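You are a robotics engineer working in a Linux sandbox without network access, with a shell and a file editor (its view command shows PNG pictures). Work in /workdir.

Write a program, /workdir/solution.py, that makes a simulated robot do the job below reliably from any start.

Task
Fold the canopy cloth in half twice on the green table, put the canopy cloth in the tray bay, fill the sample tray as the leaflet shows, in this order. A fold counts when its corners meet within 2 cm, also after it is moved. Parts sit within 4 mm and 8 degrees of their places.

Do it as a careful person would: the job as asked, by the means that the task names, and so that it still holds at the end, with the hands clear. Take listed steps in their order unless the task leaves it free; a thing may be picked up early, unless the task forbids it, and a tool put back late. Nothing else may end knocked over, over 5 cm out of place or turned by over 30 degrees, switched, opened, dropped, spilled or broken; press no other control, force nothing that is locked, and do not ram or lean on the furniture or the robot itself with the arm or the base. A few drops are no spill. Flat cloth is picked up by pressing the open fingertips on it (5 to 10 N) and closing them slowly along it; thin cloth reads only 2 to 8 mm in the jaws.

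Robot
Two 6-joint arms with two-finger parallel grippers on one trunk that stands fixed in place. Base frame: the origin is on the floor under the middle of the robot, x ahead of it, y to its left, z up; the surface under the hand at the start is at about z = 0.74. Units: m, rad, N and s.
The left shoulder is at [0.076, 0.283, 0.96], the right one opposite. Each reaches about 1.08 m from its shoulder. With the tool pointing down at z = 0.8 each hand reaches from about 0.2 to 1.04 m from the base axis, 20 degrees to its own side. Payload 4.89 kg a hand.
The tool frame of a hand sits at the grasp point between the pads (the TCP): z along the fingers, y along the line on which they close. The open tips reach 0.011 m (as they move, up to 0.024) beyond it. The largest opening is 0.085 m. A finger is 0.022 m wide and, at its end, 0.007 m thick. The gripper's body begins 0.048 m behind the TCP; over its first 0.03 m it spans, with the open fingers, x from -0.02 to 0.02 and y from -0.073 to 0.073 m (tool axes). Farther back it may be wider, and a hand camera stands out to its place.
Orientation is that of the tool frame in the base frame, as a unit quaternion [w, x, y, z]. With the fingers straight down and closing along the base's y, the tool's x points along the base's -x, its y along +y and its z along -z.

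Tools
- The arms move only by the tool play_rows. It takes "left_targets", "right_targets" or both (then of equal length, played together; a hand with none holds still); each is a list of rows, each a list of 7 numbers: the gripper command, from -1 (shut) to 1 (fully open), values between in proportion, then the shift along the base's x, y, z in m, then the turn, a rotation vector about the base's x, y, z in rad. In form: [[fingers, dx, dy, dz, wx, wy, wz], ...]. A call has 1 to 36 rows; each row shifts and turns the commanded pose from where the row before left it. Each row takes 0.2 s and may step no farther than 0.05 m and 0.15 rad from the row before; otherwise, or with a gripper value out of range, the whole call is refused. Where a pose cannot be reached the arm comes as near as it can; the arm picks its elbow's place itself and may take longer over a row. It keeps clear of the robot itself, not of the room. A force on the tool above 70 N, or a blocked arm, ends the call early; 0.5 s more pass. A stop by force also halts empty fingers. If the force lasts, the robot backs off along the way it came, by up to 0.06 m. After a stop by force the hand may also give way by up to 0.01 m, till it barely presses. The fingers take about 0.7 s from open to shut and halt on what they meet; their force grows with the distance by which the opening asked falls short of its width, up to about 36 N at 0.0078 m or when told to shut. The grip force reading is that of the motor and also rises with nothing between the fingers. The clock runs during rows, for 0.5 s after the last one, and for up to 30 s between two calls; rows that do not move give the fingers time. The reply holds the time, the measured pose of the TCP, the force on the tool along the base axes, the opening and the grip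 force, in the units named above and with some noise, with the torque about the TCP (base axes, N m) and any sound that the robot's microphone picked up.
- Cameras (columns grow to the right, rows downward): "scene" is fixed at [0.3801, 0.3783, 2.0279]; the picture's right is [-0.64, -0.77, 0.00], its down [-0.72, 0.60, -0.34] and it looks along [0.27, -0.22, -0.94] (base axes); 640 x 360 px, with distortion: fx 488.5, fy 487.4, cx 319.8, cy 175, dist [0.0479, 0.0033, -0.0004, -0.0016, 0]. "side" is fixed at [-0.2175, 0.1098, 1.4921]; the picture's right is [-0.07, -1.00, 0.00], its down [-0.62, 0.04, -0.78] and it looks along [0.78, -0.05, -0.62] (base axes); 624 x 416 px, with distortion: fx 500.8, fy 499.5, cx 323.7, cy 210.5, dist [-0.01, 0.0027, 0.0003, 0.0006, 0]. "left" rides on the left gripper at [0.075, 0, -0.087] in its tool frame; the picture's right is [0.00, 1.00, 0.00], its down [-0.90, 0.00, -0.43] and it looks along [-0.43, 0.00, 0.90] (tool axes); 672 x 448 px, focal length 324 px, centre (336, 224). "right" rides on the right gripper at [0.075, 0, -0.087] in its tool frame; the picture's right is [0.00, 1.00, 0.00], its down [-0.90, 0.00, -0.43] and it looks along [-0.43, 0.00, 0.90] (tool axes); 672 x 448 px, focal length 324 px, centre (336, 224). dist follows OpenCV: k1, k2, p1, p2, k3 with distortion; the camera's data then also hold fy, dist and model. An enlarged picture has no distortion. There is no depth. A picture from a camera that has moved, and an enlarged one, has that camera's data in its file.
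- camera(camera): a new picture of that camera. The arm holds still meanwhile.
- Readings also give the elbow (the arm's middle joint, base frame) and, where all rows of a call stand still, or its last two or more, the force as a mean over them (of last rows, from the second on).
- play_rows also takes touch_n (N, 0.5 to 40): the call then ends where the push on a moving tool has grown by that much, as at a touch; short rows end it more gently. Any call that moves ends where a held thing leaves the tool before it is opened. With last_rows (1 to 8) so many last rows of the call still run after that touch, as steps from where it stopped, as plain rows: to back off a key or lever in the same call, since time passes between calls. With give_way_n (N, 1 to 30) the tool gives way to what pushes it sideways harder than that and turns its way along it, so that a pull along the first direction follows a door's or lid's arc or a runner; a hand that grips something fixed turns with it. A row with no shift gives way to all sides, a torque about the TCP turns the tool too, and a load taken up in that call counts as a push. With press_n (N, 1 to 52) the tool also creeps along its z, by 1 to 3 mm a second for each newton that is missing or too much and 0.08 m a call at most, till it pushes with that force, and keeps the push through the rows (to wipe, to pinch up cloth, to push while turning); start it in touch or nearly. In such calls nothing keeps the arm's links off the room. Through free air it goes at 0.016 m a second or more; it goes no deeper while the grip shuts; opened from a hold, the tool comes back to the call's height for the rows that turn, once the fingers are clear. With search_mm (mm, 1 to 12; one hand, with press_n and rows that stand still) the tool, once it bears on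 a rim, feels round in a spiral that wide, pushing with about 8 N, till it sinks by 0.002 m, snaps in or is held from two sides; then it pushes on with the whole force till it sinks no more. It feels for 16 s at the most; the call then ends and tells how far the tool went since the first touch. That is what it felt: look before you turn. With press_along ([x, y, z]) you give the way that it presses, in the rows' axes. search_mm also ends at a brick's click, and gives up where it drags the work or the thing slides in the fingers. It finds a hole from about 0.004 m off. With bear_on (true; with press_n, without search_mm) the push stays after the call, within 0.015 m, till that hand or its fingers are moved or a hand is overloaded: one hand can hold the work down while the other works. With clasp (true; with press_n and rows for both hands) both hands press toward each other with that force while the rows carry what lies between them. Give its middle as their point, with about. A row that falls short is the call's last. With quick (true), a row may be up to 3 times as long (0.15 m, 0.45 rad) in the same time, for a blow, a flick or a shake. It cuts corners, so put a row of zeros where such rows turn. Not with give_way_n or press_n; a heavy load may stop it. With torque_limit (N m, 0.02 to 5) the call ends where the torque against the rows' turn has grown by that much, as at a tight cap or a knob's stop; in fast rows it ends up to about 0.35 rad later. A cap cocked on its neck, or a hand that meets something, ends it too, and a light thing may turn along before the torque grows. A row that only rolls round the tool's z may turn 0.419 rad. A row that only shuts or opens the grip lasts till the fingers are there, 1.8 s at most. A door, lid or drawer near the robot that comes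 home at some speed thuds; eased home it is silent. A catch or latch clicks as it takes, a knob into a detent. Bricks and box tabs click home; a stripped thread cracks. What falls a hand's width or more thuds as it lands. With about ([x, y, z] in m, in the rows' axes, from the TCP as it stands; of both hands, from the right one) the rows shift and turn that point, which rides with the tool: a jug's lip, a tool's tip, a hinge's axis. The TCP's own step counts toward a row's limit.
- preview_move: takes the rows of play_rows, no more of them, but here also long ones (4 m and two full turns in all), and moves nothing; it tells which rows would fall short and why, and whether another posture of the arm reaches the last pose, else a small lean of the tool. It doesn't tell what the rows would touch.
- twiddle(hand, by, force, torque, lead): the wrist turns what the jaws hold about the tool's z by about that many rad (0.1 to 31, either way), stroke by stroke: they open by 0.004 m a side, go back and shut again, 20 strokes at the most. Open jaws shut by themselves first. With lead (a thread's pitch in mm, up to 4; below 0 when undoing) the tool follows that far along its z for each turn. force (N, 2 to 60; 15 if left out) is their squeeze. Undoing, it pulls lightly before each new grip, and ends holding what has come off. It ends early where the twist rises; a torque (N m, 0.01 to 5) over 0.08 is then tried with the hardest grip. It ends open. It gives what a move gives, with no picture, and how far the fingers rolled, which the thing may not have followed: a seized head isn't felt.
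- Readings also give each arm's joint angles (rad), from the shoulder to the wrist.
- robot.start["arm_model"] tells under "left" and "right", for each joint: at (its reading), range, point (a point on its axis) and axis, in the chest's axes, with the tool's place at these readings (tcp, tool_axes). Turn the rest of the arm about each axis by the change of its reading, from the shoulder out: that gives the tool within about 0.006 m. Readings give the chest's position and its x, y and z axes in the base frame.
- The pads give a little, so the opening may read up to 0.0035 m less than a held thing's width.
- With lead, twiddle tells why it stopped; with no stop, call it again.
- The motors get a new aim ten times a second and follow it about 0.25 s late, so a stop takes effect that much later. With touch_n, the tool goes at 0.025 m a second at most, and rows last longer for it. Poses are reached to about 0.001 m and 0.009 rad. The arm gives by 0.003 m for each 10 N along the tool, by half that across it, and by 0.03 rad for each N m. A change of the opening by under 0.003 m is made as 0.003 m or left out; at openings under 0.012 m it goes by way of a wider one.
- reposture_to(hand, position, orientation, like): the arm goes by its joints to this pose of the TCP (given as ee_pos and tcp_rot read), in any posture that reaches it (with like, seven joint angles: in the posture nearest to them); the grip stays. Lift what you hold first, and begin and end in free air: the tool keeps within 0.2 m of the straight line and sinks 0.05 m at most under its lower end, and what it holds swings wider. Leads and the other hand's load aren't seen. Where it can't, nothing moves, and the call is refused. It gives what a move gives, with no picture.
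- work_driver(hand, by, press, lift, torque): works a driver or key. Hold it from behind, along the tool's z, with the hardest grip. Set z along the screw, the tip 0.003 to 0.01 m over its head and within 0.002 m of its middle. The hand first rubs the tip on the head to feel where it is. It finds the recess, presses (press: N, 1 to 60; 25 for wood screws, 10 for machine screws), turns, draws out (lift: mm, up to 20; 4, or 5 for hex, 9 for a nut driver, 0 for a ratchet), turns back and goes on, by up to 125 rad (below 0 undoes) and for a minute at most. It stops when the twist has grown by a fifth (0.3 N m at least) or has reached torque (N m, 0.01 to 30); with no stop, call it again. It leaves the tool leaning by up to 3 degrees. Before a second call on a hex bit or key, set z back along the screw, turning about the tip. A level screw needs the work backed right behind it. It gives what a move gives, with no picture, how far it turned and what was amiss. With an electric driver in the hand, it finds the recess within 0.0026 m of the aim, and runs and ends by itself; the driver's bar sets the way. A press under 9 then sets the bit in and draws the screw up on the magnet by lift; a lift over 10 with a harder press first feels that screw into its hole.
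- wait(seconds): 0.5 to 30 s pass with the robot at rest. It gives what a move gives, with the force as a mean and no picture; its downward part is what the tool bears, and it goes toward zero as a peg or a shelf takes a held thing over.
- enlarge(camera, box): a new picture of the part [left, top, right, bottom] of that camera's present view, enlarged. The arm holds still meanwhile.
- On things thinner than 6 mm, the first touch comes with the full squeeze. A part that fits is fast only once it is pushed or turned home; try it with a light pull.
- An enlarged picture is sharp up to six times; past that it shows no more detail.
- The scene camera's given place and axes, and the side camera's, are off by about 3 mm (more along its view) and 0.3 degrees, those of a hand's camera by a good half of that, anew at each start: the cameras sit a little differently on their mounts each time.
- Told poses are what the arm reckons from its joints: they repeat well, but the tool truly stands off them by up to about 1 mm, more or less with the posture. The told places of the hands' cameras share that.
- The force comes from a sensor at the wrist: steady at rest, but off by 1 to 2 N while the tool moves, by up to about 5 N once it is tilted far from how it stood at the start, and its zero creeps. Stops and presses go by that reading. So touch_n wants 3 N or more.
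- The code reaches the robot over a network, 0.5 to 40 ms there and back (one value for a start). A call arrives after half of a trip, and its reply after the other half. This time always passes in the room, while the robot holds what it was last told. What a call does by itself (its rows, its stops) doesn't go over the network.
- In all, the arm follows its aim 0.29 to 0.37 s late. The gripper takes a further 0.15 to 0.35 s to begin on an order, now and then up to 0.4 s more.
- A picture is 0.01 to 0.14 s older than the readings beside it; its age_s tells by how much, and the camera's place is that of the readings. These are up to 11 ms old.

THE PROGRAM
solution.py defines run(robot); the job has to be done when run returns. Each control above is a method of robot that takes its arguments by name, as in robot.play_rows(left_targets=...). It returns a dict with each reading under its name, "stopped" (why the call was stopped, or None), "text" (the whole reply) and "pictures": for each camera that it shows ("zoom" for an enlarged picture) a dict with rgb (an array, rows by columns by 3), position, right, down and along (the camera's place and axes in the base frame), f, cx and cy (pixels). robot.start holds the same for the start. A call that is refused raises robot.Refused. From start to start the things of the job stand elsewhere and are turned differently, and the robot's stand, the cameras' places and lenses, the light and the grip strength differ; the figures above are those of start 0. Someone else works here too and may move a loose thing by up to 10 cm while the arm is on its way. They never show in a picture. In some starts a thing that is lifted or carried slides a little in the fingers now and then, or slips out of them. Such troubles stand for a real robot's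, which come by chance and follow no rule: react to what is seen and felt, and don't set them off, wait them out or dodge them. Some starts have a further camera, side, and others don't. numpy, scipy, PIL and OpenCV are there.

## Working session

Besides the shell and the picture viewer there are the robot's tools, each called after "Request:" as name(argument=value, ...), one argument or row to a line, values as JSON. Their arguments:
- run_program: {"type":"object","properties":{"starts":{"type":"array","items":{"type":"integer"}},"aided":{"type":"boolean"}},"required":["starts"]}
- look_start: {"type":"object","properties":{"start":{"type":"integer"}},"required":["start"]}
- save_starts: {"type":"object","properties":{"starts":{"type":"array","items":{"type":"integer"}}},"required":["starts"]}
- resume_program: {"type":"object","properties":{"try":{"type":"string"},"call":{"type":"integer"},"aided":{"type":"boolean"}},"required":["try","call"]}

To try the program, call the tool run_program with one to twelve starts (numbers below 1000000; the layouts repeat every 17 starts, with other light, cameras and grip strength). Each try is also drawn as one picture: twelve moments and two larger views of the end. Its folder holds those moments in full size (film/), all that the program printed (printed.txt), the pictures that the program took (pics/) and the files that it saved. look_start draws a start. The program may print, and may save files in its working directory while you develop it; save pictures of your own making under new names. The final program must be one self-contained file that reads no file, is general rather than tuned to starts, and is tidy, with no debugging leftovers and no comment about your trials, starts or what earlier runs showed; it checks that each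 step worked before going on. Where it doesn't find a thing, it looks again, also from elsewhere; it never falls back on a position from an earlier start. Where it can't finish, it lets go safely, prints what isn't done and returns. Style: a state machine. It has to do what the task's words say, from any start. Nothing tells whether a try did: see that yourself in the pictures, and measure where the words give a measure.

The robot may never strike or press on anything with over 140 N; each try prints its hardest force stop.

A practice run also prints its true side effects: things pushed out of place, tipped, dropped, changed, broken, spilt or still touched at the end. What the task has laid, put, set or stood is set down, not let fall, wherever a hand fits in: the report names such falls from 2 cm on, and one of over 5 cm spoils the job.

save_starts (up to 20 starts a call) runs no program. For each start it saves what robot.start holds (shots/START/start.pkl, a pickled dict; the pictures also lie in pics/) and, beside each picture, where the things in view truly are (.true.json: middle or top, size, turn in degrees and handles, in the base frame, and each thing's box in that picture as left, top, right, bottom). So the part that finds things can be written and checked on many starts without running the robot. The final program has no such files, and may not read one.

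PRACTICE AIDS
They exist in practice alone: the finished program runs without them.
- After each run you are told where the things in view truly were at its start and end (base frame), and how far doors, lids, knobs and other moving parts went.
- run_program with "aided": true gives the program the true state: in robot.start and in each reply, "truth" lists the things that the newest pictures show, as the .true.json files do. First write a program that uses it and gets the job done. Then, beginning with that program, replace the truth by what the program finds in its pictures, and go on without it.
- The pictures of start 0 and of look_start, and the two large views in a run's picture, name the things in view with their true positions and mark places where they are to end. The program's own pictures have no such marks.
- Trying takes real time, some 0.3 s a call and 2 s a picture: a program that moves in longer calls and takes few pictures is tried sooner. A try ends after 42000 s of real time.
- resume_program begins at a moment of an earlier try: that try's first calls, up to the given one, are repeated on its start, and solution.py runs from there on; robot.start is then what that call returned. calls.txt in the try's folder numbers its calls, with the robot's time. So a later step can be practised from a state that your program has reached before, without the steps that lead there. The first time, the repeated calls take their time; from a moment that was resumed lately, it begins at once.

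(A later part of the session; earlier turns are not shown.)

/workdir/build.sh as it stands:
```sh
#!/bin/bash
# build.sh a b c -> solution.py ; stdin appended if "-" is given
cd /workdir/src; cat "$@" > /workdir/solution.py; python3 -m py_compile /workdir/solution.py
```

```bash
cd /workdir; ./build.sh a_base.py b_scene.py c_sheet.py d_cloth.py e_parts.py f_fill.py g_job.py dbg.py; for t in 0 1 2 3; do TOP=$t timeout 250 python fake2.py 1 2>&1 | tail -5 | cut -c1-200 & done; wait
```

```text
start 1
  h 1 0.0 0.156  h 3 0.5 0.156  h 0 0.1 0.156  h 2 -0.3 0.156  h 0 0.1 0.156  h 2 0.1 0.156  h 0 0.1 0.156  h 2 0.1 0.156  h 0 0.1 0.156  h 2 0.1 0.156  h 0 0.1 0.156  h 2 0.1 0.156  h 0 0.1 0.156  h 
1632 s 890 calls {'tray': [0.12, -0.3]}
start 1
  h 1 0.0 0.156  h 3 0.5 0.156  h 0 0.1 0.156  h 2 -0.3 0.156  h 0 0.1 0.156  h 2 0.1 0.156  h 0 0.1 0.156  h 2 0.1 0.156  h 0 0.1 0.156  h 2 0.1 0.156  h 0 0.1 0.156  h 2 0.1 0.156  h 0 0.1 0.156  h 
1634 s 890 calls {'tray': [0.12, -0.3]}
start 1
  h 1 0.0 0.156  h 3 0.5 0.156  h 0 0.1 0.156  h 2 0.1 0.156  h 1 0.0 0.156  h 3 0.5 0.156  h 0 0.1 0.156  h 2 0.1 0.156  h 1 0.0 0.156  h 3 0.2 0.156  h 0 0.1 0.156  h 2 0.1 0.156  h 1 0.0 0.156  h 3
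1721 s 946 calls {'tray': [0.12, -0.3]}
start 1
  h 1 0.0 0.156  h 3 0.5 0.156  h 0 0.1 0.156  h 2 0.1 0.156  h 1 0.0 0.156  h 3 0.5 0.156  h 0 0.1 0.156  h 2 0.1 0.156  h 1 0.0 0.156  h 3 0.2 0.156  h 0 0.1 0.156  h 2 0.1 0.156  h 1 0.0 0.156  h 3
1727 s 946 calls {'tray': [0.12, -0.3]}
```

```bash
cd /workdir; cat src/g_job.py
```

```text
# ---------------------------------------------------------------- the job

class Job:
    """The state machine: each state does one step, checks it and returns the next state."""

    OVERVIEW = (121, 0, 551, 287)

    def __init__(self, robot):
        self.rig = Rig(robot)
        self.tray = Tray()
        self.spreader = Spreader(self.rig, self.tray)
        self.smoother = Smoother(self.rig, self.tray)
        self.folder = Folder(self.rig, self.tray)
        self.scooper = Scooper(self.rig, self.tray)
        self.filler = Filler(self.rig, self.tray)
        self.part, self.move = self.filler.parts[0], None
        self.sheet = self.way = self.at_edge = None
        self.turn = 0.0
        self.cloth_place = np.array([-0.06, -0.13])
        self.remedies = ((self.smoother.ease_out, 0.0065), (self.smoother.stretch_out, 0.0085),
                         (self.smoother.brush_out, 0.0095), (self.smoother.pat_out, 0.0065))
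        self.due, self.treated, self.skews = [], collections.Counter(), []
        self.free_corners = []
        self.folded = self.in_bay = False
        self.tray_seen = True
        self.tries = collections.Counter()
        self.resume = self.reason = None

    def run(self):
        state = self.find_work_place
        while state:
            try:
                state = state()
            except Exception as error:
                self.reason = f"the step {state.__name__} failed ({error})"
                state = self.recover if self.resume and not self.spent("recover", 6) else None
        self.report()

    def spent(self, step, most):
        """Counts a try at this step; True once there have been too many."""
        self.tries[step] += 1
        return self.tries[step] > most

    def give_up(self, reason):
        self.reason = reason
        return self.finish

    # -- the work place

    def find_work_place(self):
        rig = self.rig
        views = [View(rig.robot.start["pictures"]["scene"], rig.frame)]
        frame = find_table(views)
        if frame is None:
            rig.move({hand: [rig.pose(hand).moved(0.15 * UP)] for hand in HANDS})
            frame = find_table([rig.view(camera) for camera in rig.robot.start["pictures"]])
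        if frame is None:
            self.reason = "the green table was not found"
            return None
        rig.frame = frame
        rig.blocks["table"] = Block((0, 0), TABLE, 0.0)
        rig.blocks["parts"] = Block((0.475, 0.0), (0.26, 0.66), 0.08)
        rig.move({hand: [rig.pose(hand).moved(max(0.32 - rig.pose(hand).p[2], 0) * UP)] for hand in HANDS})
        return self.find_front

    def fit_frame(self, target, distance):
        """Looks at the table there and sets the frame by those of its edges that show; False if none does."""
        rig = self.rig
        rig.make_way("left", rig.facing("left", at(target, 0), distance, np.pi / 2), JAW_MAX)
        error = table_error(rig.view("left"))
        if error:
            rig.frame = Frame(rig.frame.to_base(error.origin), rig.frame.yaw + error.yaw)
        return bool(error)

    def find_front(self):
        self.resume = self.find_front
        if any(self.fit_frame((x, FRONT + 0.065), 0.35) for x in (0.0, -0.15, 0.15)):
            return self.find_tray
        return self.give_up("the table's front edge was not found")

    def find_tray(self):
        rig, self.resume = self.rig, self.find_tray
        for target in ((0.1, -0.08), (0.25, -0.12), (-0.1, -0.1)):
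            self.fit_frame(target, 0.62)
            view = rig.view("left")
            leaflet = Leaflet.search(view)
            if leaflet and self.tray.search(view):
                rig.blocks["leaflet"] = leaflet
                return self.calibrate
        return self.give_up("the sample tray and its leaflet were not found")

    def calibrate(self):
        """Finds how each hand's camera sits on its mount, from pictures of the sockets from several sides."""
        rig = self.rig
        for hand in HANDS:
            target, views = self.tray.place([0.0, -0.085], PLATE), []
            for turn, distance in ((-1.2, 0.42), (-1.2, 0.24), (0.0, 0.24), (1.2, 0.24)):
                rig.make_way(hand, rig.facing(hand, target, distance, rig.bearing(hand, target) + turn), JAW_MAX)
                views.append(rig.view(hand))
            error = self.tray.calibrate(views)
            if error is None:
                return self.give_up("the sockets did not show clearly") if self.spent("calibrate", 2) else self.find_tray
            rig.mounts[hand] += error
        rig.blocks["tray"] = self.tray.block()
        return self.inspect_flat

    def track_tray(self, view):
        """Brings the tray's place up to date; False if the view does not show it."""
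        found = self.tray.follow(view, (0.008, 0.004, 0.002)) or self.tray.search(view)
        self.rig.blocks["tray"] = self.tray.block()
        return found

    def see_tray(self, hand):
        """Looks at the tray, from farther off if need be; False if it is not found."""
        rig = self.rig
        for distance in (0.35, 0.6):
            rig.make_way(hand, rig.facing(hand, self.tray.place([0.0, -0.06]), distance), JAW_MAX)
            if self.track_tray(rig.view(hand)):
                return True
        return False

    # -- the cloth

    def see_cloth(self, distance=0.6, hand="left"):
        """Looks at the cloth from over it, from elsewhere if need be; False if it is not found."""
        rig = self.rig
        places = [self.cloth_place, (-0.05, -0.15), (0.2, -0.1), (-0.3, -0.1)]
        for _ in range(6):
            if not places:
                break
            place = places.pop(0)
            rig.make_way(hand, rig.facing(hand, at(place, 0), distance, np.pi / 2), JAW_MAX)
            view = rig.view(hand, self.OVERVIEW)
            if distance >= 0.6 and view.shows(self.tray.place([0.0, -0.085])):
                self.track_tray(view)
            self.sheet = Sheet(view, place, 0.28, self.tray)
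            if self.sheet.found:
                self.cloth_place = self.sheet.middle
                if self.sheet.whole or norm(self.sheet.middle - place) < 0.01 and distance >= 0.6:
                    return True
                places.insert(0, self.sheet.middle)
            distance = 0.6
        return self.sheet.found

    def inspect_flat(self):
        self.resume, self.folded = self.inspect_flat, False
        if not self.see_cloth():
            return self.give_up("the cloth was not found")
        sheet = self.sheet
        if not sheet.open or self.spreader.slid:
            return self.spread
        flaws = sheet.flaws()
        if flaws.max() > 0.04 and not self.spreader.stalled:
            return self.spread
        if not self.folder.in_place(sheet):
            return self.centre
        self.due = [(step, k) for step, (_, least) in enumerate(self.remedies) for k, flaw in enumerate(flaws)
                    if step >= self.treated[k] and flaw > least and self.may_yield(k, flaw)]
        if self.due:
            return self.smooth
        if not self.clean_diagonals():
            return self.turn_over
        if not sheet.measures(SIDE, SIDE, 0.02):
            return self.spread
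        return self.square_up if abs(self.skew()) > 0.005 and len(self.skews) < 3 else self.choose_fold

    def may_yield(self, k, flaw):
        """No remedy helps a corner that is tucked under, or a sharp pleat that shortens its edge only a little."""
        tucked = flaw > 0.022 and self.treated[k]
        pleated = flaw < 0.01 and self.sheet.notch(k) > 0.007
        return not tucked and not pleated

    def leeway(self):
        """The factor on what is put up with in the flat cloth; it grows each time the cloth has to be turned over."""
        return 1 + 0.04 * self.tries["turn over"]

    def clean_diagonals(self):
        """The pairs of opposite corners without a pleat, the best first; none unless all corners are spread."""
        sheet, flaws = self.sheet, self.sheet.flaws()
        if any(max(flaws[k] / 0.0105, sheet.bluntness(k) / 0.0095) > self.leeway() for k in range(4)):
            return []
        faults = {pair: max(max(flaws[k] / 0.008, sheet.notch(k) / 0.0045) for k in pair) for pair in ((1, 3), (0, 2))}
        return [pair for pair in sorted(faults, key=faults.get) if faults[pair] < self.leeway()]

    def skew(self):
        """The skew that the cloth will have once it is lifted, when part of what was pulled out of it springs back."""
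        return self.sheet.skew() + np.clip(0.35 * sum(self.skews[:1]), -0.008, 0.008)

    def laid_anew(self):
        self.treated, self.skews = collections.Counter(), []

    def spread(self):
        place = None if self.spent("spread", 240) else self.spreader.advance(self.sheet)
        if place is None:
            return self.give_up("the cloth could not be spread out")
        self.laid_anew()
        self.cloth_place = place
        return self.inspect_flat

    def centre(self):
        self.treated["slides"] += 1
        if self.treated["slides"] > 5 or not self.folder.centre(self.sheet):
            return self.spread
        self.cloth_place = self.rig.tip("left")[:2]
        return self.inspect_flat

    def smooth(self):
        step, corner = self.due[0]
        self.remedies[step][0](self.sheet, corner)
        self.treated[corner] = step + 1
        return self.inspect_flat

    def square_up(self):
        self.skews.append(self.skew())
        self.smoother.square_up(self.sheet, self.skews[-1])
        return self.inspect_flat

    def turn_over(self):
        """Brings what is tucked under to the top: the longer part is folded under, and its corners are spread next."""
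        if not self.folder.grips(self.sheet, Folder.UNEVEN):
            return self.centre
        if self.spent("turn over", 30):
            return self.give_up("the cloth could not be laid flat")
        if not self.folder.fold(self.sheet, Folder.NEAR_UNDER, Folder.UNEVEN) or not self.see_cloth():
            return self.inspect_flat
        self.spreader.unfold(self.sheet)
        return self.spread

    def choose_fold(self):
        """Two opposite corners must lie flat: one ends on top of the packet, and the second fold sweeps over the other."""
        for pair in self.clean_diagonals():
            (low, top), (high, _) = sorted((self.folder.corner_height(self.sheet, k), k) for k in pair)
            if max(low / 0.0055, high / 0.0085) < self.leeway():
                self.way, self.free_corners = (Folder.FAR_UNDER, [0, 1]) if top >= 2 else (Folder.NEAR_UNDER, [2, 3])
                self.turn = np.pi / 2 if top in (0, 3) else -np.pi / 2
                self.scooper.side = 1 if top % 2 else -1
                return self.fold_once
        return self.turn_over

    def fold_once(self):
        if self.spent("fold", 30):
            return self.give_up("the cloth could not be folded")
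        self.laid_anew()
        if not self.folder.fold(self.sheet, self.way):
            return self.inspect_flat
        self.spreader.forget()
        self.cloth_place = np.array([self.folder.right_edge() - 0.14, -0.235])
        return self.inspect_strip

    def inspect_strip(self):
        if not self.see_cloth(0.45) or not self.sheet.measures(SIDE, SIDE / 2, 0.018):
            return self.inspect_flat
        if not self.corners_meet(0.01):
            return self.undo_fold
        self.scooper.choose_place(self.scooper.fold_place(), self.sheet.sides()[[0, 2]].mean())
        self.at_edge = self.fold_again
        return self.bring_to_edge

    def ease(self):
        """The factor on the limits for a fold: they begin much tighter than the task asks, and ease as time passes."""
        return np.interp(self.rig.last["time"], (1200, 2800), (1.0, 1.8))

    def corners_meet(self, slack):
        return max(self.sheet.bluntness(k) for k in self.free_corners) < slack * self.ease()

    def undo_fold(self):
        self.tries["undo"] += 1
        self.spreader.peel_next(self.sheet.corners()[self.free_corners])
        self.folded = False
        return self.spread

    def bring_to_edge(self):
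        if self.spent("edge", 60) or not self.scooper.swing(self.sheet, self.turn):
            return self.give_up("the cloth could not be brought to the table's edge")
        self.cloth_place = self.scooper.goal()
        return self.inspect_edge

    def measure_edge(self):
        self.scooper.choose_place(self.scooper.x, self.scooper.depth)
        return self.inspect_edge

    def inspect_edge(self):
        if not self.see_cloth(0.2 + 1.07 * self.scooper.depth):
            return self.inspect_flat
        if norm(self.sheet.middle - self.scooper.goal()) < 0.04:
            self.turn = 0.0
        if not self.scooper.in_place(self.sheet):
            return self.bring_to_edge
        return self.at_edge if self.sheet.area > 0.8 * self.scooper.depth * SIDE / 2 else self.inspect_flat

    def fold_again(self):
        if self.spent("fold", 30):
            return self.give_up("the cloth could not be folded a second time")
        if not self.scooper.fold(self.sheet):
            return self.measure_edge
        self.cloth_place = np.array([self.scooper.x, -0.26])
        return self.inspect_packet

    def inspect_packet(self):
        if not self.see_cloth(0.35):
            return self.inspect_flat
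        if self.sheet.measures(SIDE / 2, SIDE, 0.025):
            return self.inspect_edge
        return self.pat_packet if self.sheet.measures(SIDE / 2, SIDE / 2, 0.025) else self.inspect_flat

    def pat_packet(self):
        self.free_corners = [2 if self.scooper.side > 0 else 3]
        self.smoother.pat_packet(self.sheet, *self.free_corners)
        if not self.see_cloth(0.35):
            return self.inspect_flat
        self.folded = self.sheet.measures(SIDE / 2, SIDE / 2, 0.015) and self.corners_meet(0.0062)
        if not self.folded:
            return self.undo_fold
        self.scooper.choose_place(min(self.scooper.right_edge() - 0.08, 0.0), self.sheet.sides()[[1, 3]].mean())
        self.turn, self.at_edge = np.pi, self.stow
        return self.bring_to_edge

    def stow(self):
        if self.spent("stow", 10):
            return self.give_up("the cloth could not be put in the bay")
        if not self.see_tray(self.scooper.carrier()):
            return self.give_up("the sample tray was not found again")
        if not self.scooper.stow(self.sheet):
            return self.measure_edge
        self.cloth_place, self.free_corners = self.tray.place(BAY)[:2], [0 if self.scooper.side > 0 else 1]
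        return self.inspect_bay

    def inspect_bay(self):
        hand = self.scooper.carrier()
        self.see_tray(hand)
        if not self.see_cloth(0.35, hand) or not self.sheet.measures(SIDE / 2, SIDE / 2, 0.03):
            return self.inspect_flat
        if self.sheet.bluntness(*self.free_corners) > 0.005 and not self.treated["pats"]:
            return self.pat_in_bay
        corners = self.tray.frame.from_base([at(xy, 0) for xy in self.sheet.corners()])
        neat = self.corners_meet(0.007) and self.scooper.bulk < 0.0034 * self.ease()
        self.folded = neat and self.sheet.measures(SIDE / 2 + 0.004, SIDE / 2 + 0.004, 0.013)
        self.in_bay = self.folded and inside(corners, BAY_SIZE + 0.02, BAY).all()
        return self.survey if self.in_bay else self.undo_fold

    def pat_in_bay(self):
        self.treated["pats"] += 1
        self.smoother.pat_in_bay(self.scooper.carrier(), self.sheet, *self.free_corners)
        return self.inspect_bay

    # -- the parts

    def survey(self):
        """Finds the loose parts; after the first time it looks over the tray and the rest of the table too."""
        rig, filler, again = self.rig, self.filler, self.spent("survey", 1)
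        self.resume = self.lose_track
        rig.make_way("right", rig.pose("right"))
        views = filler.survey([(0.45, 0.14), (0.45, -0.08), (0.45, -0.29)])
        if again:
            views += filler.survey([(0.2, -0.25), (0.2, -0.05), (-0.03, -0.17)])
            any(filler.see_tray(view, afresh=True) for view in views[3:])
        find_parts(filler.parts, views, self.tray, [rig.blocks["leaflet"]])
        filler.note_places()
        return self.next_part

    def next_part(self):
        part = self.part = next((part for part in self.filler.parts if not part.seated), None)
        if part is None:
            return self.finish
        if self.spent(part.name, 10):
            return self.give_up(f"the {part.name} and the parts after it are not in the tray")
        if part.foot is None:
            return self.survey
        return self.examine_part if part.doubtful else self.sight_part

    def lose_track(self):
        self.part.doubtful = True
        return self.survey

    def sight_part(self):
        filler, part = self.filler, self.part
        self.move = filler.planner.move(part)
        for _ in range(2):
            seen_from = self.move
            if seen_from is None or not filler.sight(part, seen_from.start):
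                return self.lose_track
            if filler.crowded(part) and not self.spent(f"crowded {part.name}", 1):
                return self.survey
            self.move = filler.planner.move(part)
            if self.move and abs(wrap(self.move.start.yaw - seen_from.start.yaw)) < 0.3:
                break
        return self.pick_part

    def examine_part(self):
        filler, part, spot = self.filler, self.part, self.part.middle()
        if not filler.examine(part):
            part.not_at.append(spot)
            return self.lose_track
        part.doubtful = False
        if filler.is_home(part):
            return self.count_part
        self.move = filler.planner.move(part)
        return self.pick_part

    def pick_part(self):
        if self.move is None:
            return self.lose_track
        if self.filler.pick(self.part, self.move.start):
            return self.carry_part
        return self.release_part

    def carry_part(self):
        if self.filler.carry(self.part, self.move):
            return self.seat_part if self.move.seats else self.set_part_down
        if self.filler.holds(self.move.end) and not self.spent(f"stopped {self.part.name}", 2):
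            return self.carry_part
        return self.release_part

    def release_part(self):
        self.filler.release(self.move.start)
        return self.lose_track

    def set_part_down(self):
        self.part.doubtful = not self.part.upright()
        self.filler.lower(self.move)
        self.filler.let_go(self.move.end)
        self.part.take_pose(self.move.goal)
        return self.next_part if self.tray_seen else self.survey

    def seat_part(self):
        filler, part, move, before = self.filler, self.part, self.move, self.tray.frame
        part.foot = move.goal.foot + self.rig.pose("right").p - move.end.on(move.goal).p
        self.tray_seen = filler.see_tray(self.rig.view("right")) or self.spent(f"tray for {part.name}", 1)
        end = move.end._replace(yaw=move.end.yaw + wrap(self.tray.frame.yaw - before.yaw))
        self.move = move._replace(end=end, goal=filler.planner.home(part))
        if self.tray_seen and filler.insert(self.move, 0.0017 if self.tries[f"insert {part.name}"] % 2 else 0.001):
            filler.let_go(end)
            return self.check_seat
        self.tries[f"insert {part.name}"] += 1
        aside = filler.holds(end) and filler.planner.aside(part, self.move)
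        self.move = aside or self.move
        return self.carry_part if aside else self.release_part

    def check_seat(self):
        filler, part = self.filler, self.part
        part.take_pose(self.move.goal)
        shown = filler.sight(part, self.move.end)
        filler.see_tray(filler.wide)
        may_lean_unseen = part.kind in (KINDS["runner"], KINDS["ferrule"])
        return self.count_part if shown and filler.is_home(part) and not may_lean_unseen else self.examine_part

    def count_part(self):
        self.part.seated = True
        self.tray.open.discard(self.part.socket)
        self.filler.note_places()
        return self.next_part

    # -- the end

    def free_hands(self):
        """Sets down what a hand may still hold, and draws both hands up."""
        rig = self.rig
        for hand in HANDS:
            if rig.width(hand) > rig.jaws[hand] + (0.004 if rig.jaws[hand] else 0.0006):
                rig.go(hand, rig.pose(hand).moved(-(rig.tip(hand)[2] + 0.005) * UP), touch_n=4)
                rig.set_jaws({hand: max(rig.width(hand) + 0.009, 0.025)})
            if rig.tip(hand)[2] < 0.1:
                rig.go(hand, rig.pose(hand).moved(0.1 * UP), speed=0.08)

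    def recover(self):
        """After a refused call or another fault, the job goes on from a new look."""
        self.free_hands()
        self.spreader.forget()
        return self.resume if self.tries["recover"] < 5 else self.finish

    def finish(self):
        self.resume = self.finish
        self.free_hands()
        self.rig.move({hand: [self.rig.rest(hand)] for hand in HANDS})

    def report(self):
        steps = [("fold the cloth in half twice", self.folded), ("put the cloth in the tray bay", self.in_bay)]
        steps += [(f"set the {part.name} in its socket", part.seated) for part in self.filler.parts]
        undone = [step for step, done in steps if not done]
        print(f"Stopped, as {self.reason}. Not done: {'; '.join(undone)}." if undone else "All steps are done.")


def run(robot):
    Job(robot).run()
```

```bash
cd /workdir; TOP=2 timeout 250 python fake2.py 1 2>&1 | fold -w 200 | grep -o -E "(All steps|Stopped[^.]*\.|Error.*|failed.*)" | head; cat fake2.py | head -80; mkdir -p bak/src_064; cp src/*.py bak/src_064/; ./build.sh a_base.py b_scene.py c_sheet.py d_cloth.py e_parts.py f_fill.py g_job.py; wc solution.py
```

```text
# dry run with a rendered flat scene: python3 fake2.py START...
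from fake import *
g={};exec(compile(open('/workdir/solution.py').read(),'solution.py','exec'),g)
FLAW=os.environ.get("FLAW");K1=os.environ.get("K1");TOP=int(os.environ.get('TOP',3));os.chdir('/workdir/tmp')
for n in map(int,sys.argv[1:]):
    F=g['Frame'](*table(n));TF=g['Frame']([.225,-.118,0],0);box=[None]
    def render(d):
        v=g['View'](d,F);u=np.stack(np.meshgrid(np.arange(672),np.arange(448)),-1);ins=g['inside'];P=v.ground(u);im=np.zeros((448,672,3),np.uint8)+70
        im[ins(P,(1.2,.68))]=(110,150,105);im[ins(P,(.42,.3),(.11,.26))]=220
        Q=TF.from_base(v.ground(u,.018));im[ins(Q,(.212,.37))]=(60,63,72);im[ins(Q,(.2,.182),(0,-.0875))]=130
        for c,r in g['SOCKETS']: im[np.linalg.norm(Q[...,:2]-c,axis=-1)<r]=50
        now=getattr(J,'now','')
        sc=J.scooper
        c,sz={'inspect_strip':((-.05,-.26),(.28,.14)),'inspect_edge':(sc.goal(),(.14,sc.depth)),'fold_again':(sc.goal(),(.14,sc.depth)),'stow':(sc.goal(),(.14,sc.depth)),'inspect_packet':((sc.x,-.26),(.14,.14)),'pat_packet':((sc.x,-.26),(.14,.14)),'inspect_bay':((.225,-.026),(.14,.14))}.get(now,((-.05,-.17),(.28,.28) if J.tries['spread']>1 else (.2,.26)))
        m=ins(P,sz,c)
        if now=='choose_fold' and K1 and v.eye[0]<-.05: m=ins(v.ground(u,.006),sz,c)
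        if sz[0]==.28 and sz[1]==.28 and FLAW and not J.tries["turn over"] and now=='inspect_flat': m&=np.abs(P[...,:2]-c).sum(-1)<.255
        im[m]=(35,50,120);im[m&(np.abs((P[...,:2]-c+np.array(sz)/2-.022+.028)%.056-.028)<.006).any(-1)]=(70,115,175);return cv2.GaussianBlur(im,(0,0),.7)
    fk=Fake(n,render);fk.st['left_width']=fk.st['right_width']=.085
    old=fk.play_rows
    def pr(**k):
        r=old(**k)
        for h in ('left','right'):
            fk.st[h+'_width']=r[h+'_width']=max(r[h+'_width'],.004)
            if h+'_targets' in k:
                J.rig.last=r;p=J.rig.pose(h)
                if J.rig.frame.yaw and not J.rig.reaches(h,p): print('   unreachable',J.now,h,p.p,np.array(J.rig.posture(h,p)[:3]))
        if J.rig.frame.yaw:
            a=J.rig.apart({h:J.rig.pose(h) for h in ('left','right')})
            if a<.03: print('   apart',J.now,round(a,3),J.rig.tip('left').round(2))
        return r
    fk.play_rows=pr
    g['Folder'].corner_height=(lambda s,sh,k,f=g['PlainFolder'].corner_height:(print('  h',k,round(f(s,sh,k)*1000,1),round(s.rig.room('left',s.rig.pose('left'),.085),3),end=''),.001 if k==TOP else .007)[1]);J=g['DJob'](fk);J.rig.T={};print('start',n);J.run(stop=('survey',));print(round(fk.st['time']),'s',J.rig.n,'calls',{k:(b.centre-b.half).round(2).tolist() for k,b in J.rig.blocks.items() if k in('leaflet 0','tray')})
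  2979  17752 151783 solution.py
```

```bash
cd /workdir; sed -n 330,782p src/d_cloth.py
```

```text
                line = b.xy - a.xy
                aside = unit(left_of(line)) @ (a.xy - sheet.middle)
                if norm(line) < 0.15 or aside < -0.015:
                    continue
                diagonal = norm(line) > np.interp(aside, [0.0, 0.03, 0.06], [0.2, 0.265, SIDE + 0.007])
                merit = self._worth(a) + self._worth(b) + 3 * min(norm(line), 0.26) - 0.06 * abs(heading(line))
                merit -= 0.7 * diagonal
                if self.taken and all(min(norm(tip.xy - xy) for xy in self.taken) < 0.05 for tip in (a, b)):
                    merit -= 0.1 if sheet.open and not self.stalled else 0.9
                found.append((merit, a, b))
        return sorted(found, key=lambda pair: -pair[0])

    def _lay_spot(self, hand, yaw):
        """Where the hand lays its corner down when it stands at this yaw."""
        slant = abs(np.sin(yaw))
        x = self.right_edge() - np.interp(slant, [0.0, 0.7, 1.0], [0.025, 0.04, 0.07])
        y = self.FAR_EDGE - np.interp(slant, [0.0, 0.7, 1.0], [0.032, 0.028, 0.012])
        return np.array([x - 0.19 * (hand == "left"), y])

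    def _lay_yaws(self, hand):
        """Jaws along the held edge leave it smoothest; they turn from there only as the reach asks for it."""
        for yaws in self.YAWS:
            good = [yaw for yaw in np.radians(yaws) if self.level(hand, self._lay_spot(hand, yaw), yaw)]
            if good:
                return good
        return []

    def _grip(self, hand, sheet, tip, slant):
        """The pinch nearest to the tip that has both fingertips on the cloth, or None."""
        spots = Grid(tip.xy - 0.06, tip.xy + 0.06, 0.002).points()[..., :2].reshape(-1, 2)
        turn = slant + wrap(heading(tip.inward) - heading([-OUTWARD[hand], -1.0]) - slant)
        options = []
        for lay_yaw in self._lay_yaws(hand):
            for skew in np.radians([0, -15, 15, -30, 30, -45, 45]):
                yaw = lay_yaw + turn + skew
                soles = turned([(u, side * (PINCH / 2 + v)) for u in (-0.006, 0.006) for v in (0.0015, 0.0055)
                                for side in (-1, 1)], yaw)
                good = spots[sheet.grid.read(sheet.depth, spots[:, None] + soles).min(1) >= 0.0035 + 0.004 * self.misses]
                roll = wrap(lay_yaw - self.rig.bearing(hand, at(self._lay_spot(hand, lay_yaw), 0))) + turn + skew
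                if len(good) and abs(roll) < Rig.ROLL:
                    xy = good[np.linalg.norm(good - tip.xy, axis=1).argmin()]
                    cost = norm(xy - tip.xy) + 0.02 * abs(skew) * tip.likeness + 0.002 * abs(roll)
                    options.append((cost, xy, yaw, lay_yaw))
        for _, xy, yaw, lay_yaw in sorted(options, key=lambda option: option[0]):
            steady = np.sign((xy - tip.xy) @ left_of(toward(yaw)))
            pose = self.level(hand, xy, yaw, shift=steady * PINCH / 2)
            if pose and xy[1] > FRONT + 0.02:
                return Pinch(pose, steady, lay_yaw)
        return None

    def _grips(self, sheet, a, b):
        slant = heading(b.xy - a.xy)
        if abs(slant) > 1.1:
            return None
        grips = {hand: self._grip(hand, sheet, tip, slant) for hand, tip in zip(HANDS, (a, b))}
        return grips if all(grips.values()) and self._gap(grips) > 0.015 else None

    def _gap(self, grips):
        """The least gap between the arms, from these pinches till the cloth hangs before the robot."""
        rig = self.rig
        shut = {hand: grip.shut() for hand, grip in grips.items()}
        ends = self._paths(grips, self._slack_span(shut), self.LIFT)
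        ways = {hand: [rig.unwound(hand, pose) for pose in (self.hover(hand, shut[hand], 0.14), ends[hand][0])] for hand in grips}
        return min(rig.apart({hand: grip.pose for hand, grip in grips.items()}, PINCH), rig.apart(shut),
                   *(rig.apart({hand: a.blend(b, s) for hand, (a, b) in ways.items()}) for s in np.linspace(0, 1, 6)))

    @staticmethod
    def _slack_span(poses):
        tips = [pose.p + finger_length(0.0) * pose.axes[:, 2] for pose in poses.values()]
        return max(norm(tips[0] - tips[-1]) - 0.01, 0.145)

    def _arrange(self, sheet, a, b):
        """Slides the cloth so that these tips lie where the hands can take them."""
        outline, edge = sheet.outline[::5] - sheet.middle, self.right_edge()

        def excess(turn):
            return turned(outline, turn)[:, 0].max() - turned(b.xy - sheet.middle, turn)[0]

        square = -heading(b.xy - a.xy)
        turn = min(square - np.radians([0, 15, 30]), key=lambda t: excess(t) + 0.03 * abs(t - square))
        ends = turned([a.xy - sheet.middle, b.xy - sheet.middle], turn)
        goal = np.array([edge - min(max(excess(turn) - 0.02, 0), 0.02) - ends[1, 0],
                         min(self.FAR_EDGE - ends[:, 1].max(), -0.1)])
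        track = []
        for share in np.linspace(0, 1, 9)[1:]:
            xy = sheet.middle + min(2 * share, 1) * (goal - sheet.middle)
            if share < 1:
                xy -= np.maximum(xy + turned(outline, share * turn).max(0) - [edge + 0.02, 0.07], 0)
            track.append((xy, share * (turn + np.clip(0.3 * turn, -0.4, 0.4) * sheet.area / SIDE ** 2)))
        if not self.slide("left", sheet, 0.075, track):
            return False
        self.slid, self.slides = (sheet, turn), self.slides + 1
        return True

    def _paths(self, grips, span, way):
        """The poses of the hands, span apart, along a way of (y from where they lay the cloth, z)."""
        rig = self.rig
        spots = {hand: self._lay_spot(hand, grip.lay_yaw) for hand, grip in grips.items()}
        if len(grips) > 1:
            spots["left"][0] = spots["right"][0] - span
        paths = {}
        for hand, grip in grips.items():
            end = self.level(hand, spots[hand] + [0.0, way[-1][0]], grip.lay_yaw, shift=-grip.steady * 0.056)
            leans = [end.lean if end and z < 0.038 else (0.0, 0.0) for _, z in way]
            paths[hand] = [rig.tipped(hand, at(spots[hand] + [0.0, y], z), grip.lay_yaw, lean) or rig.pose(hand)
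                           for (y, z), lean in zip(way, leans)]
        return paths

    def _carry(self, grips, span, way, **options):
        """Takes the hands along such a way; gives those that still hold the cloth."""
        self.rig.insist(self._paths(grips, span, way), **options)
        return self.holding(grips)

    def _take(self, grips, tips):
        """Lifts the cloth by these tips, draws it taut and lays it out behind them."""
        rig = self.rig
        values = {hand: min(self._worth(tip), 1.0) for hand, tip in tips.items()}
        self.approach(grips)
        if not self.pinch(grips):
            self.misses = (self.misses + 1) % 3
            self.taken = self.taken if self.misses else [tip.xy for tip in tips.values()]
            return np.mean([tip.xy for tip in tips.values()], 0) - [0.0, 0.08]
        span = self._slack_span({hand: rig.pose(hand) for hand in grips})
        self.rise(grips, 0.14)
        both = len(self._carry(grips, span, self.LIFT)) > 1
        if both:
            rig.go("left", *[self._paths(grips, wide, self.LIFT)["left"][-1] for wide in np.linspace(span, 0.38, 5)[1:]], touch_n=4)
            span = rig.tip("right")[0] - rig.tip("left")[0] - 0.003
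        short = both * float(np.interp(span, [0.26, 0.32], [0.0, 0.06]))
        by_edge = both and min(values.values()) > 0.5 and span < 0.275
        if by_edge:
            way = [(-0.34, 0.31), (-0.335, 0.13), (-0.28, 0.06), (-0.15, 0.04)]
        else:
            way = [(-0.26, 0.29 - short), (-0.21, 0.22 - short), (-0.06 - short, 0.06)]
        held = self._carry(grips, span, way + [(0.008 - short, 0.036), (-short, 0.018)], speed=0.14)
        spots = {hand: rig.tip(hand)[:2] + [0.03 * OUTWARD[hand], 0.02] for hand in held}
        self.unpinch(held, stroke=by_edge)
        self.leave(grips)
        self.slides, self.misses, self.laid = 0, 0, bool(held)
        self.known = [(xy, 0.9 * values[hand]) for hand, xy in spots.items()]
        self.taken = list(spots.values()) or [tip.xy for tip in tips.values()]
        return np.array([self.right_edge() - 0.15, -0.16])

    def _fetch(self, sheet):
        """Takes the top layer by a corner, or else anywhere, and lays it out on the free table; gives that place or None."""
        rig, x = self.rig, self.right_edge() - 0.11
        spots = [(tip.xy + 0.028 * tip.inward, tip.inward, min(self._worth(tip), 1.0))
                 for tip in sorted(sheet.tips(), key=self._worth, reverse=True)]
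        spots += [(sheet.middle + 0.04 * toward(angle), toward(angle), 0.0) for angle in range(6)]
        spots = [spot for spot in spots if sheet.covers([spot[0]])[0] and abs(self.tray.block().beside(spot[0])) > 0.028]
        for (xy, inward, worth), hand, turn in itertools.product(spots[self.misses:], HANDS, (0.0, np.pi)):
            yaw = self.across(hand, xy, inward) + turn
            pose = self.level(hand, xy, yaw, without=["tray"])
            way = [rig.tipped(hand, [x, y, z], yaw - np.pi / 2 - heading(inward), most=0.8) for y, z in self.TRAIL]
            if pose and all(way) and xy[1] > FRONT + 0.02:
                break
        else:
            return None
        grips = {hand: Pinch(pose)}
        if not self._peel(hand, pose):
            self.leave(grips)
            self.misses += 1
            return sheet.middle
        self.rise(grips, 0.3)
        rig.insist({hand: way}, speed=0.14)
        held, end = self.holding(grips), rig.tip(hand)[:2] + [0.0, 0.025]
        self.unpinch(held)
        self.leave(grips)
        self.forget()
        self.laid, self.known, self.taken = bool(held), [(end, 0.9 * worth)], [end]
        return np.array([x, -0.15])

    def _peel(self, hand, pose):
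        """Pinches ever wider till the jaws hold cloth, since the narrowest pinch takes the top layer alone."""
        rig = self.rig
        rig.make_way(hand, self.hover(hand, pose, 0.15))
        for opening in (0.024, 0.027, 0.031, PINCH):
            rig.go(hand, pose.moved(0.04 * UP), jaws=opening)
            self.touch_down({hand: pose})
            self.work_jaws({hand: Pinch(pose)}, opening, 0.0, 5)
            if rig.width(hand) > 0.008:
                return False
            rig.go(hand, pose.moved(0.04 * UP), speed=0.1)
            if self.holds(hand):
                return True
        return False


class Folder(ClothHands):
    """Folds the cloth in half by lifting it at its middle line with both hands and laying it down on one side."""

    YAWS = {"left": 0.0, "right": np.pi}
    OPENING = 0.028
    UNEVEN = 0.64
    # Ways of (y, z, lean) on which the far or the near half of the hanging cloth comes to lie underneath.
    FAR_UNDER = [(-0.4, 0.15, -0.2), (-0.395, 0.11, -0.2), (-0.34, 0.095, -0.4), (-0.295, 0.08, -0.55),
                 (-0.25, 0.048, -0.7), (-0.205, 0.008, -0.8), (-0.17, 0.04, -0.8)]
    NEAR_UNDER = [(-0.02, 0.15, 0.2), (-0.03, 0.137, 0.2), (-0.13, 0.117, 0.4), (-0.18, 0.092, 0.55),
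                  (-0.225, 0.05, 0.7), (-0.27, 0.008, 0.8), (-0.305, 0.04, 0.8)]

    def grips(self, sheet, share=0.5):
        """Pinches just inside the left and right edges, at this share of the way from the near edge, or None."""
        a, b, c, d = sheet.corners()
        spots = {"left": a + share * (d - a), "right": b + share * (c - b)}
        line, grips = spots["right"] - spots["left"], {}
        for hand, xy in spots.items():
            # A leaning fingertip bears on its outer edge only, so it goes farther in.
            for inset in (0.016, 0.025):
                pose = self.level(hand, xy - inset * OUTWARD[hand] * unit(line), heading(line) + self.YAWS[hand])
                if pose is None or abs(heading(line)) > 0.4:
                    return None
                if not pose.lean.any():
                    break
            grips[hand] = Pinch(pose)
        return grips

    def in_place(self, sheet):
        """Whether the flat cloth lies within reach, clear of the tray and of the table's front."""
        clear = self.tray.block().beside(sheet.outline).min() > 0.015 and sheet.outline[:, 1].min() > FRONT + 0.012
        return clear and abs(sheet.slant()) < 0.25 and bool(self.grips(sheet))

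    def centre(self, sheet):
        goal = np.array([self.right_edge() - 0.005 - SIDE / 2, -0.165])
        return self.slide("left", sheet, 0.075, [(goal + sheet.middle - sheet.corners().mean(0), -sheet.slant())])

    def corner_height(self, sheet, k):
        """How high the corner stands, from how far out it seems to lie when seen from either side."""
        rig, corners, seen = self.rig, sheet.corners(), []
        out = unit(corners[k] - corners[k - 2])
        yaw = self.across("left", corners[k], out)
        for slope in (-0.55, 0.85):
            sight = unit(SIGHT + [0.0, slope * out @ left_of(toward(yaw)), 0.0])
            rig.make_way("left", rig.facing("left", at(corners[k], 0), 0.29, yaw, sight), JAW_MAX)
            view = rig.view("left")
            patch = Sheet(view, corners[k] - 0.04 * out, 0.09, self.tray, 0.0)
            if not patch.found:
                return np.inf
            tip = (patch.outline @ out).max()
            seen.append((tip, (tip - view.eye[:2] @ out) / view.eye[2]))
        return np.divide(*np.subtract(*seen))

    def gather(self, grips):
        self.work_jaws(grips, self.OPENING, 0.0, 7)

    def fold(self, sheet, way, share=0.5):
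        """Lifts the cloth at this share from its near edge and lays it on that way; False if it was not lifted."""
        rig, grips = self.rig, self.grips(sheet, share)
        if not grips:
            return False
        spots = {hand: grip.spot() for hand, grip in grips.items()}
        right = self.right_edge() - sheet.grid.read(sheet.depth, [spots["right"]])[0]
        xs = {"left": right - norm(spots["right"] - spots["left"]) + 0.003, "right": right}
        paths = {hand: self._lay_poses(hand, x, np.multiply(way, [1, 2 * share, 1])) for hand, x in xs.items()}
        if not all(paths.values()):
            return False
        self.approach(grips)
        for hand, grip in grips.items():
            view = rig.view(hand)
            if not sheet.unmoved(view):
                return False
            if share == 0.5:
                grip.pose = self._centred(grip, sheet, view)
        if not self.pinch(grips):
            return False
        rig.move({hand: [self.hover(hand, rig.pose(hand), share * SIDE + 0.015), path[0]] for hand, path in paths.items()}, speed=0.12)
        rig.move({hand: path[1:-1] for hand, path in paths.items()}, speed=0.09)
        rig.set_jaws({hand: 0.025 for hand in grips})
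        rig.insist({hand: [path[-1], self.hover(hand, path[-1], 0.1)] for hand, path in paths.items()}, speed=0.12)
        return True

    def _lay_poses(self, hand, x, way):
        """The hand's poses on that way, tipping the ridge over as far as reach and room allow, or None."""
        rig, yaw = self.rig, self.YAWS[hand]
        for most in np.arange(0.8, 0.05, -0.05):
            poses = [rig.tipped(hand, [x, y, z], yaw, (0.0, np.clip(lean, -most, most)), most=0.8) for y, z, lean in way]
            if all(pose and rig.room(hand, pose, 0.025) > 0.002 for pose in poses):
                return poses
        return None

    def _centred(self, grip, sheet, view):
        """The pose shifted along its jaws onto the cloth's middle line, which runs just beside a stripe."""
        pose, spot = grip.pose, grip.spot()
        way = left_of(toward(pose.yaw))
        beside = np.sign(sheet.stripe_offset(sheet.corners().mean(0), way, 0.05)) * np.ptp(STRIPE_INSETS) / 2
        shift = Sheet(view, spot, 0.1, self.tray).stripe_offset(spot + beside * way, way)
        return pose.moved(at(np.clip(shift, -0.01, 0.01) * way, 0))


class Scooper(ClothHands):
    """Takes all layers of the folded cloth by an end that stands out over the table's front."""

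    GAP = 0.003
    TO_CORNER = 0.02
    FLAT = 1.3
    YAW = np.pi
    # The turned end comes down steeply, so that its free corners don't droop, and from their side, so that they trail.
    LANDING = [(0.086, 0.109, 0.2, 0.008), (0.053, 0.087, 0.2, 0.013), (0.031, 0.055, 0.25, 0.017),
               (0.0155, 0.028, 0.35, 0.01), (0.007, 0.015, 0.6, 0.003), (0.003, 0.011, 0.9, 0.0)]

    def __init__(self, rig, tray):
        super().__init__(rig, tray)
        self.x, self.front, self.depth, self.swings = 0.0, FRONT, SIDE, 0
        # +1 if the strip's open edge lies on the right for the second fold, -1 if on the left.
        self.side = 1
        # How thick the layers were in the jaws: a corner that is tucked in does not show, but adds to that.
        self.bulk = 0.0

    def choose_place(self, x, depth):
        """Measures the table's front at x, where folded cloth of this depth is to stand out over it."""
        rig = self.rig
        for aside in (0.0, -0.15, 0.15):
            rig.make_way("left", rig.facing("left", [x + aside, -0.255, 0.0], 0.35, np.pi / 2), JAW_MAX)
            front = front_edge(rig.view("left"), x)
            if front:
                break
        self.x, self.front, self.depth, self.swings = x, front or FRONT, depth, 0

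    def _wanted_overhang(self):
        """More for the packet than for the strip, as the ends of four layers differ more."""
        return 0.022 if self.depth > 0.75 * SIDE else 0.026

    def goal(self):
        return np.array([self.x, self.front - self._wanted_overhang() + self.depth / 2])

    def overhang(self, sheet):
        return self.depth - (sheet.corners()[2:, 1].mean() - self.front)

    def in_place(self, sheet):
        errors = [self.overhang(sheet) - self._wanted_overhang() + 0.001, sheet.corners()[:, 0].mean() - self.x, sheet.slant()]
        return (np.abs(errors) < np.multiply([0.007, 0.025, 0.06], max(1.0, self.swings / 4))).all()

    def swing(self, sheet, turn):
        """Slides the folded cloth to where it has room, turns it there till it is square to the table, and on to its place."""
        corners, goal = sheet.corners(), self.goal()
        middle, self.swings = corners.mean(0), self.swings + 1
        if not turn and sheet.outline[:, 1].min() < self.front:
            middle = corners[2:].mean(0) - self.depth / 2 * left_of(toward(sheet.slant()))
        turn -= sheet.slant()
        reach = np.linalg.norm(corners - sheet.middle, axis=1).max()
        pivot = np.array([min(goal[0], self.right_edge() + 0.02 - reach), max(goal[1], FRONT + reach)])
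        track = [(pivot, share * turn) for share in np.linspace(0, 1, 5)] if abs(turn) > 0.4 else []
        return self.slide("left", sheet, 0.075, track + [(goal + turned(sheet.middle - middle, turn), turn)])

    @staticmethod
    def _resting(tip, yaw, lean, opening):
        """The pose with the jaws one over the other and the lower fingertip at tip."""
        pose = Pose(tip, yaw, lean)
        lower = pose.axes[:, 1] * -np.sign(pose.axes[2, 1])
        return pose.moved(-finger_length(opening) * pose.axes[:, 2] - opening / 2 * lower)

    def _work_upper_jaw(self, hand, tip, yaw, lean, openings):
        """Takes the jaws through these openings while the lower fingertip stays at tip."""
        rig = self.rig
        steps = [rig.pose(hand).p] + [self._resting(tip, yaw, lean, opening).p for opening in openings]
        rig.jaws[hand] = openings[-1]
        rig.play({hand: [rig.row(hand, b - a, jaws=opening) for a, b, opening in zip(steps, steps[1:], openings)]
                  + [rig.row(hand)] * 2})

    def _scoop(self, hand, x, sheet):
        """Sweeps the drooping layers up with the lower finger and shuts the jaws; False if they hold nothing."""
        rig, y = self.rig, self.front - self.GAP
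        way = [(0.06, 0.1, 0.8), (0.065, 0.0, 1.15), (0.04, -0.04, self.FLAT), (0.0, -0.04, self.FLAT),
               (0.0, -0.022, self.FLAT), (0.007, -0.003, self.FLAT), (0.0, -0.003, self.FLAT)]
        poses = [self._resting([x, y - back, z], self.YAW, (0.0, lean), JAW_MAX) for back, z, lean in way]
        rig.make_way(hand, poses[0], JAW_MAX)
        if not sheet.unmoved(rig.view(hand), self.front + 0.02):
            return False
        rig.go(hand, *poses[1:3])
        rig.go(hand, poses[3], speed=0.08)
        rig.go(hand, *poses[4:], speed=0.03)
        self._work_upper_jaw(hand, [x, y - 0.001, -0.001], self.YAW, (0.0, self.FLAT), np.linspace(JAW_MAX, 0.0, 9)[1:])
        if rig.width(hand) > 0.001:
            return True
        rig.set_jaws({hand: JAW_MAX})
        rig.go(hand, *poses[1::-1])
        return False

    def _carry(self, hand, poses, speed):
        """Takes the held cloth through these poses; False, with the hand drawn off, if it has lost the cloth."""
        self.rig.go(hand, *poses, speed=speed)
        if self.holds(hand):
            return True
        self.leave([hand])
        return False

    def _let_go(self, hand):
        """Opens the jaws a little and draws the lower finger out from under the cloth."""
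        rig = self.rig
        pose, self.bulk = rig.pose(hand), rig.width(hand)
        self._work_upper_jaw(hand, rig.tip(hand), pose.yaw, pose.lean, [0.008, 0.016])
        out = rig.pose(hand).moved(at(-0.03 * unit(pose.lean), 0.0))
        rig.insist({hand: [self.hover(hand, out, height) for height in (0.022, 0.1)]}, speed=0.1)

    def fold_place(self):
        """The x at which the left hand reaches farthest over the table's front."""
        root = self.rig.frame.from_base(self.rig.arms["left"].root)
        return float(np.clip(root[0] + 0.255, -0.2, self.right_edge() - 0.075))

    def fold(self, sheet):
        """Turns the strip's near half over onto its far half; False if it was not lifted."""
        rig, hand, corners, side = self.rig, "left", sheet.corners(), self.side
        x, held = corners[:2, 0].mean() + 0.009 * side, self.overhang(sheet) - self.GAP
        if not self._scoop(hand, x, sheet):
            return False
        free, half = corners[1 if side > 0 else 0], sheet.sides()[2] / 2
        across, radius = side * (half - abs(free[0] - x) - 0.0035) - half, self.depth / 2 - held
        end = Frame([corners[2, 0], self.front + 0.008 + self.depth / 2, 0.0], 0.0)

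        def over(back, z, lean, aside=0.0):
            tip = end.to_base([across + side * aside, -back, z])
            return self._resting(tip, self.YAW + end.yaw, turned([0.0, lean], end.yaw), 0.0)

        def arc(degrees, slack):
            angle = np.radians(degrees)
            back, z = (radius - slack) * toward(angle) + [self.depth / 2, 0.0]
            return over(back, z, np.clip(np.pi / 2 - angle - 0.3 * (degrees < 60), -most, 0.85))

        most = next((lean for lean in np.arange(0.9, 0.3, -0.05) if rig.reaches(hand, over(held, 0.011, -lean - 0.04))), 0.3)
        if self._carry(hand, [arc(14, 0.0)], 0.08) and self._carry(hand, [arc(k, 0.004) for k in (25, 45, 70, 90)], 0.1):
            end = strip_end(rig.view(hand), end)
            landing = [over(held + back, z, -min(lean, most), aside) for back, z, lean, aside in self.LANDING]
            if self._carry(hand, landing[:3], 0.08) and self._carry(hand, landing[3:], 0.05):
                self._let_go(hand)
        return True

    def carrier(self):
        """The hand that reaches the bay with the least stretch."""
        return min(HANDS, key=lambda hand: self.rig.posture(hand, Pose(self.tray.place(BAY, 0.1), 0.0, (0.0, 0.5))).stretch)

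    def _lay_poses(self, hand, x, near, length):
        """The way on which the hanging packet is laid with its held end at near, as flat as there is room for."""
        rig, turn = self.rig, self.tray.frame.yaw
        for last in np.arange(0.9, 0.45, -0.05):
            way = [(0.115, length + 0.07, 0.5), (0.11, length + 0.005, 0.5), (0.045, 0.068, 0.35 + 0.3 * last),
                   (0.012, 0.038, 0.2 + 0.6 * last), (0.0, 0.018, last)]
            poses = [rig.tipped(hand, self.tray.place([x, near + y], z), self.YAW + turn, turned([0.0, lean], turn))
                     for y, z, lean in way]
            if all(poses) and min(rig.room(hand, pose, 0.018, ["tray"]) for pose in poses) > 0.008:
                return poses
        return None

    def stow(self, sheet):
        """Lays the packet in the bay; False if it was not lifted."""
        rig, hand, aside = self.rig, self.carrier(), -self.side * self.TO_CORNER
        x, y = sheet.corners()[:, 0].mean() + aside, self.front - self.GAP
        held = self.overhang(sheet) - self.GAP
        lift = [rig.tipped(hand, [x, y + on, z], self.YAW, (0.0, lean)) for on, z, lean in ((0.015, 0.05, 1.2), (0.08, 0.19, 0.5))]
        lay = self._lay_poses(hand, BAY[0] + aside, BAY[1] - self.depth / 2 + held + 0.005, self.depth - held)
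        if not lay or not all(lift) or not self._scoop(hand, x, sheet):
            return False
        if self._carry(hand, lift + lay[:1], 0.12) and self._carry(hand, lay[1:], 0.06):
            self._let_go(hand)
        return True
```

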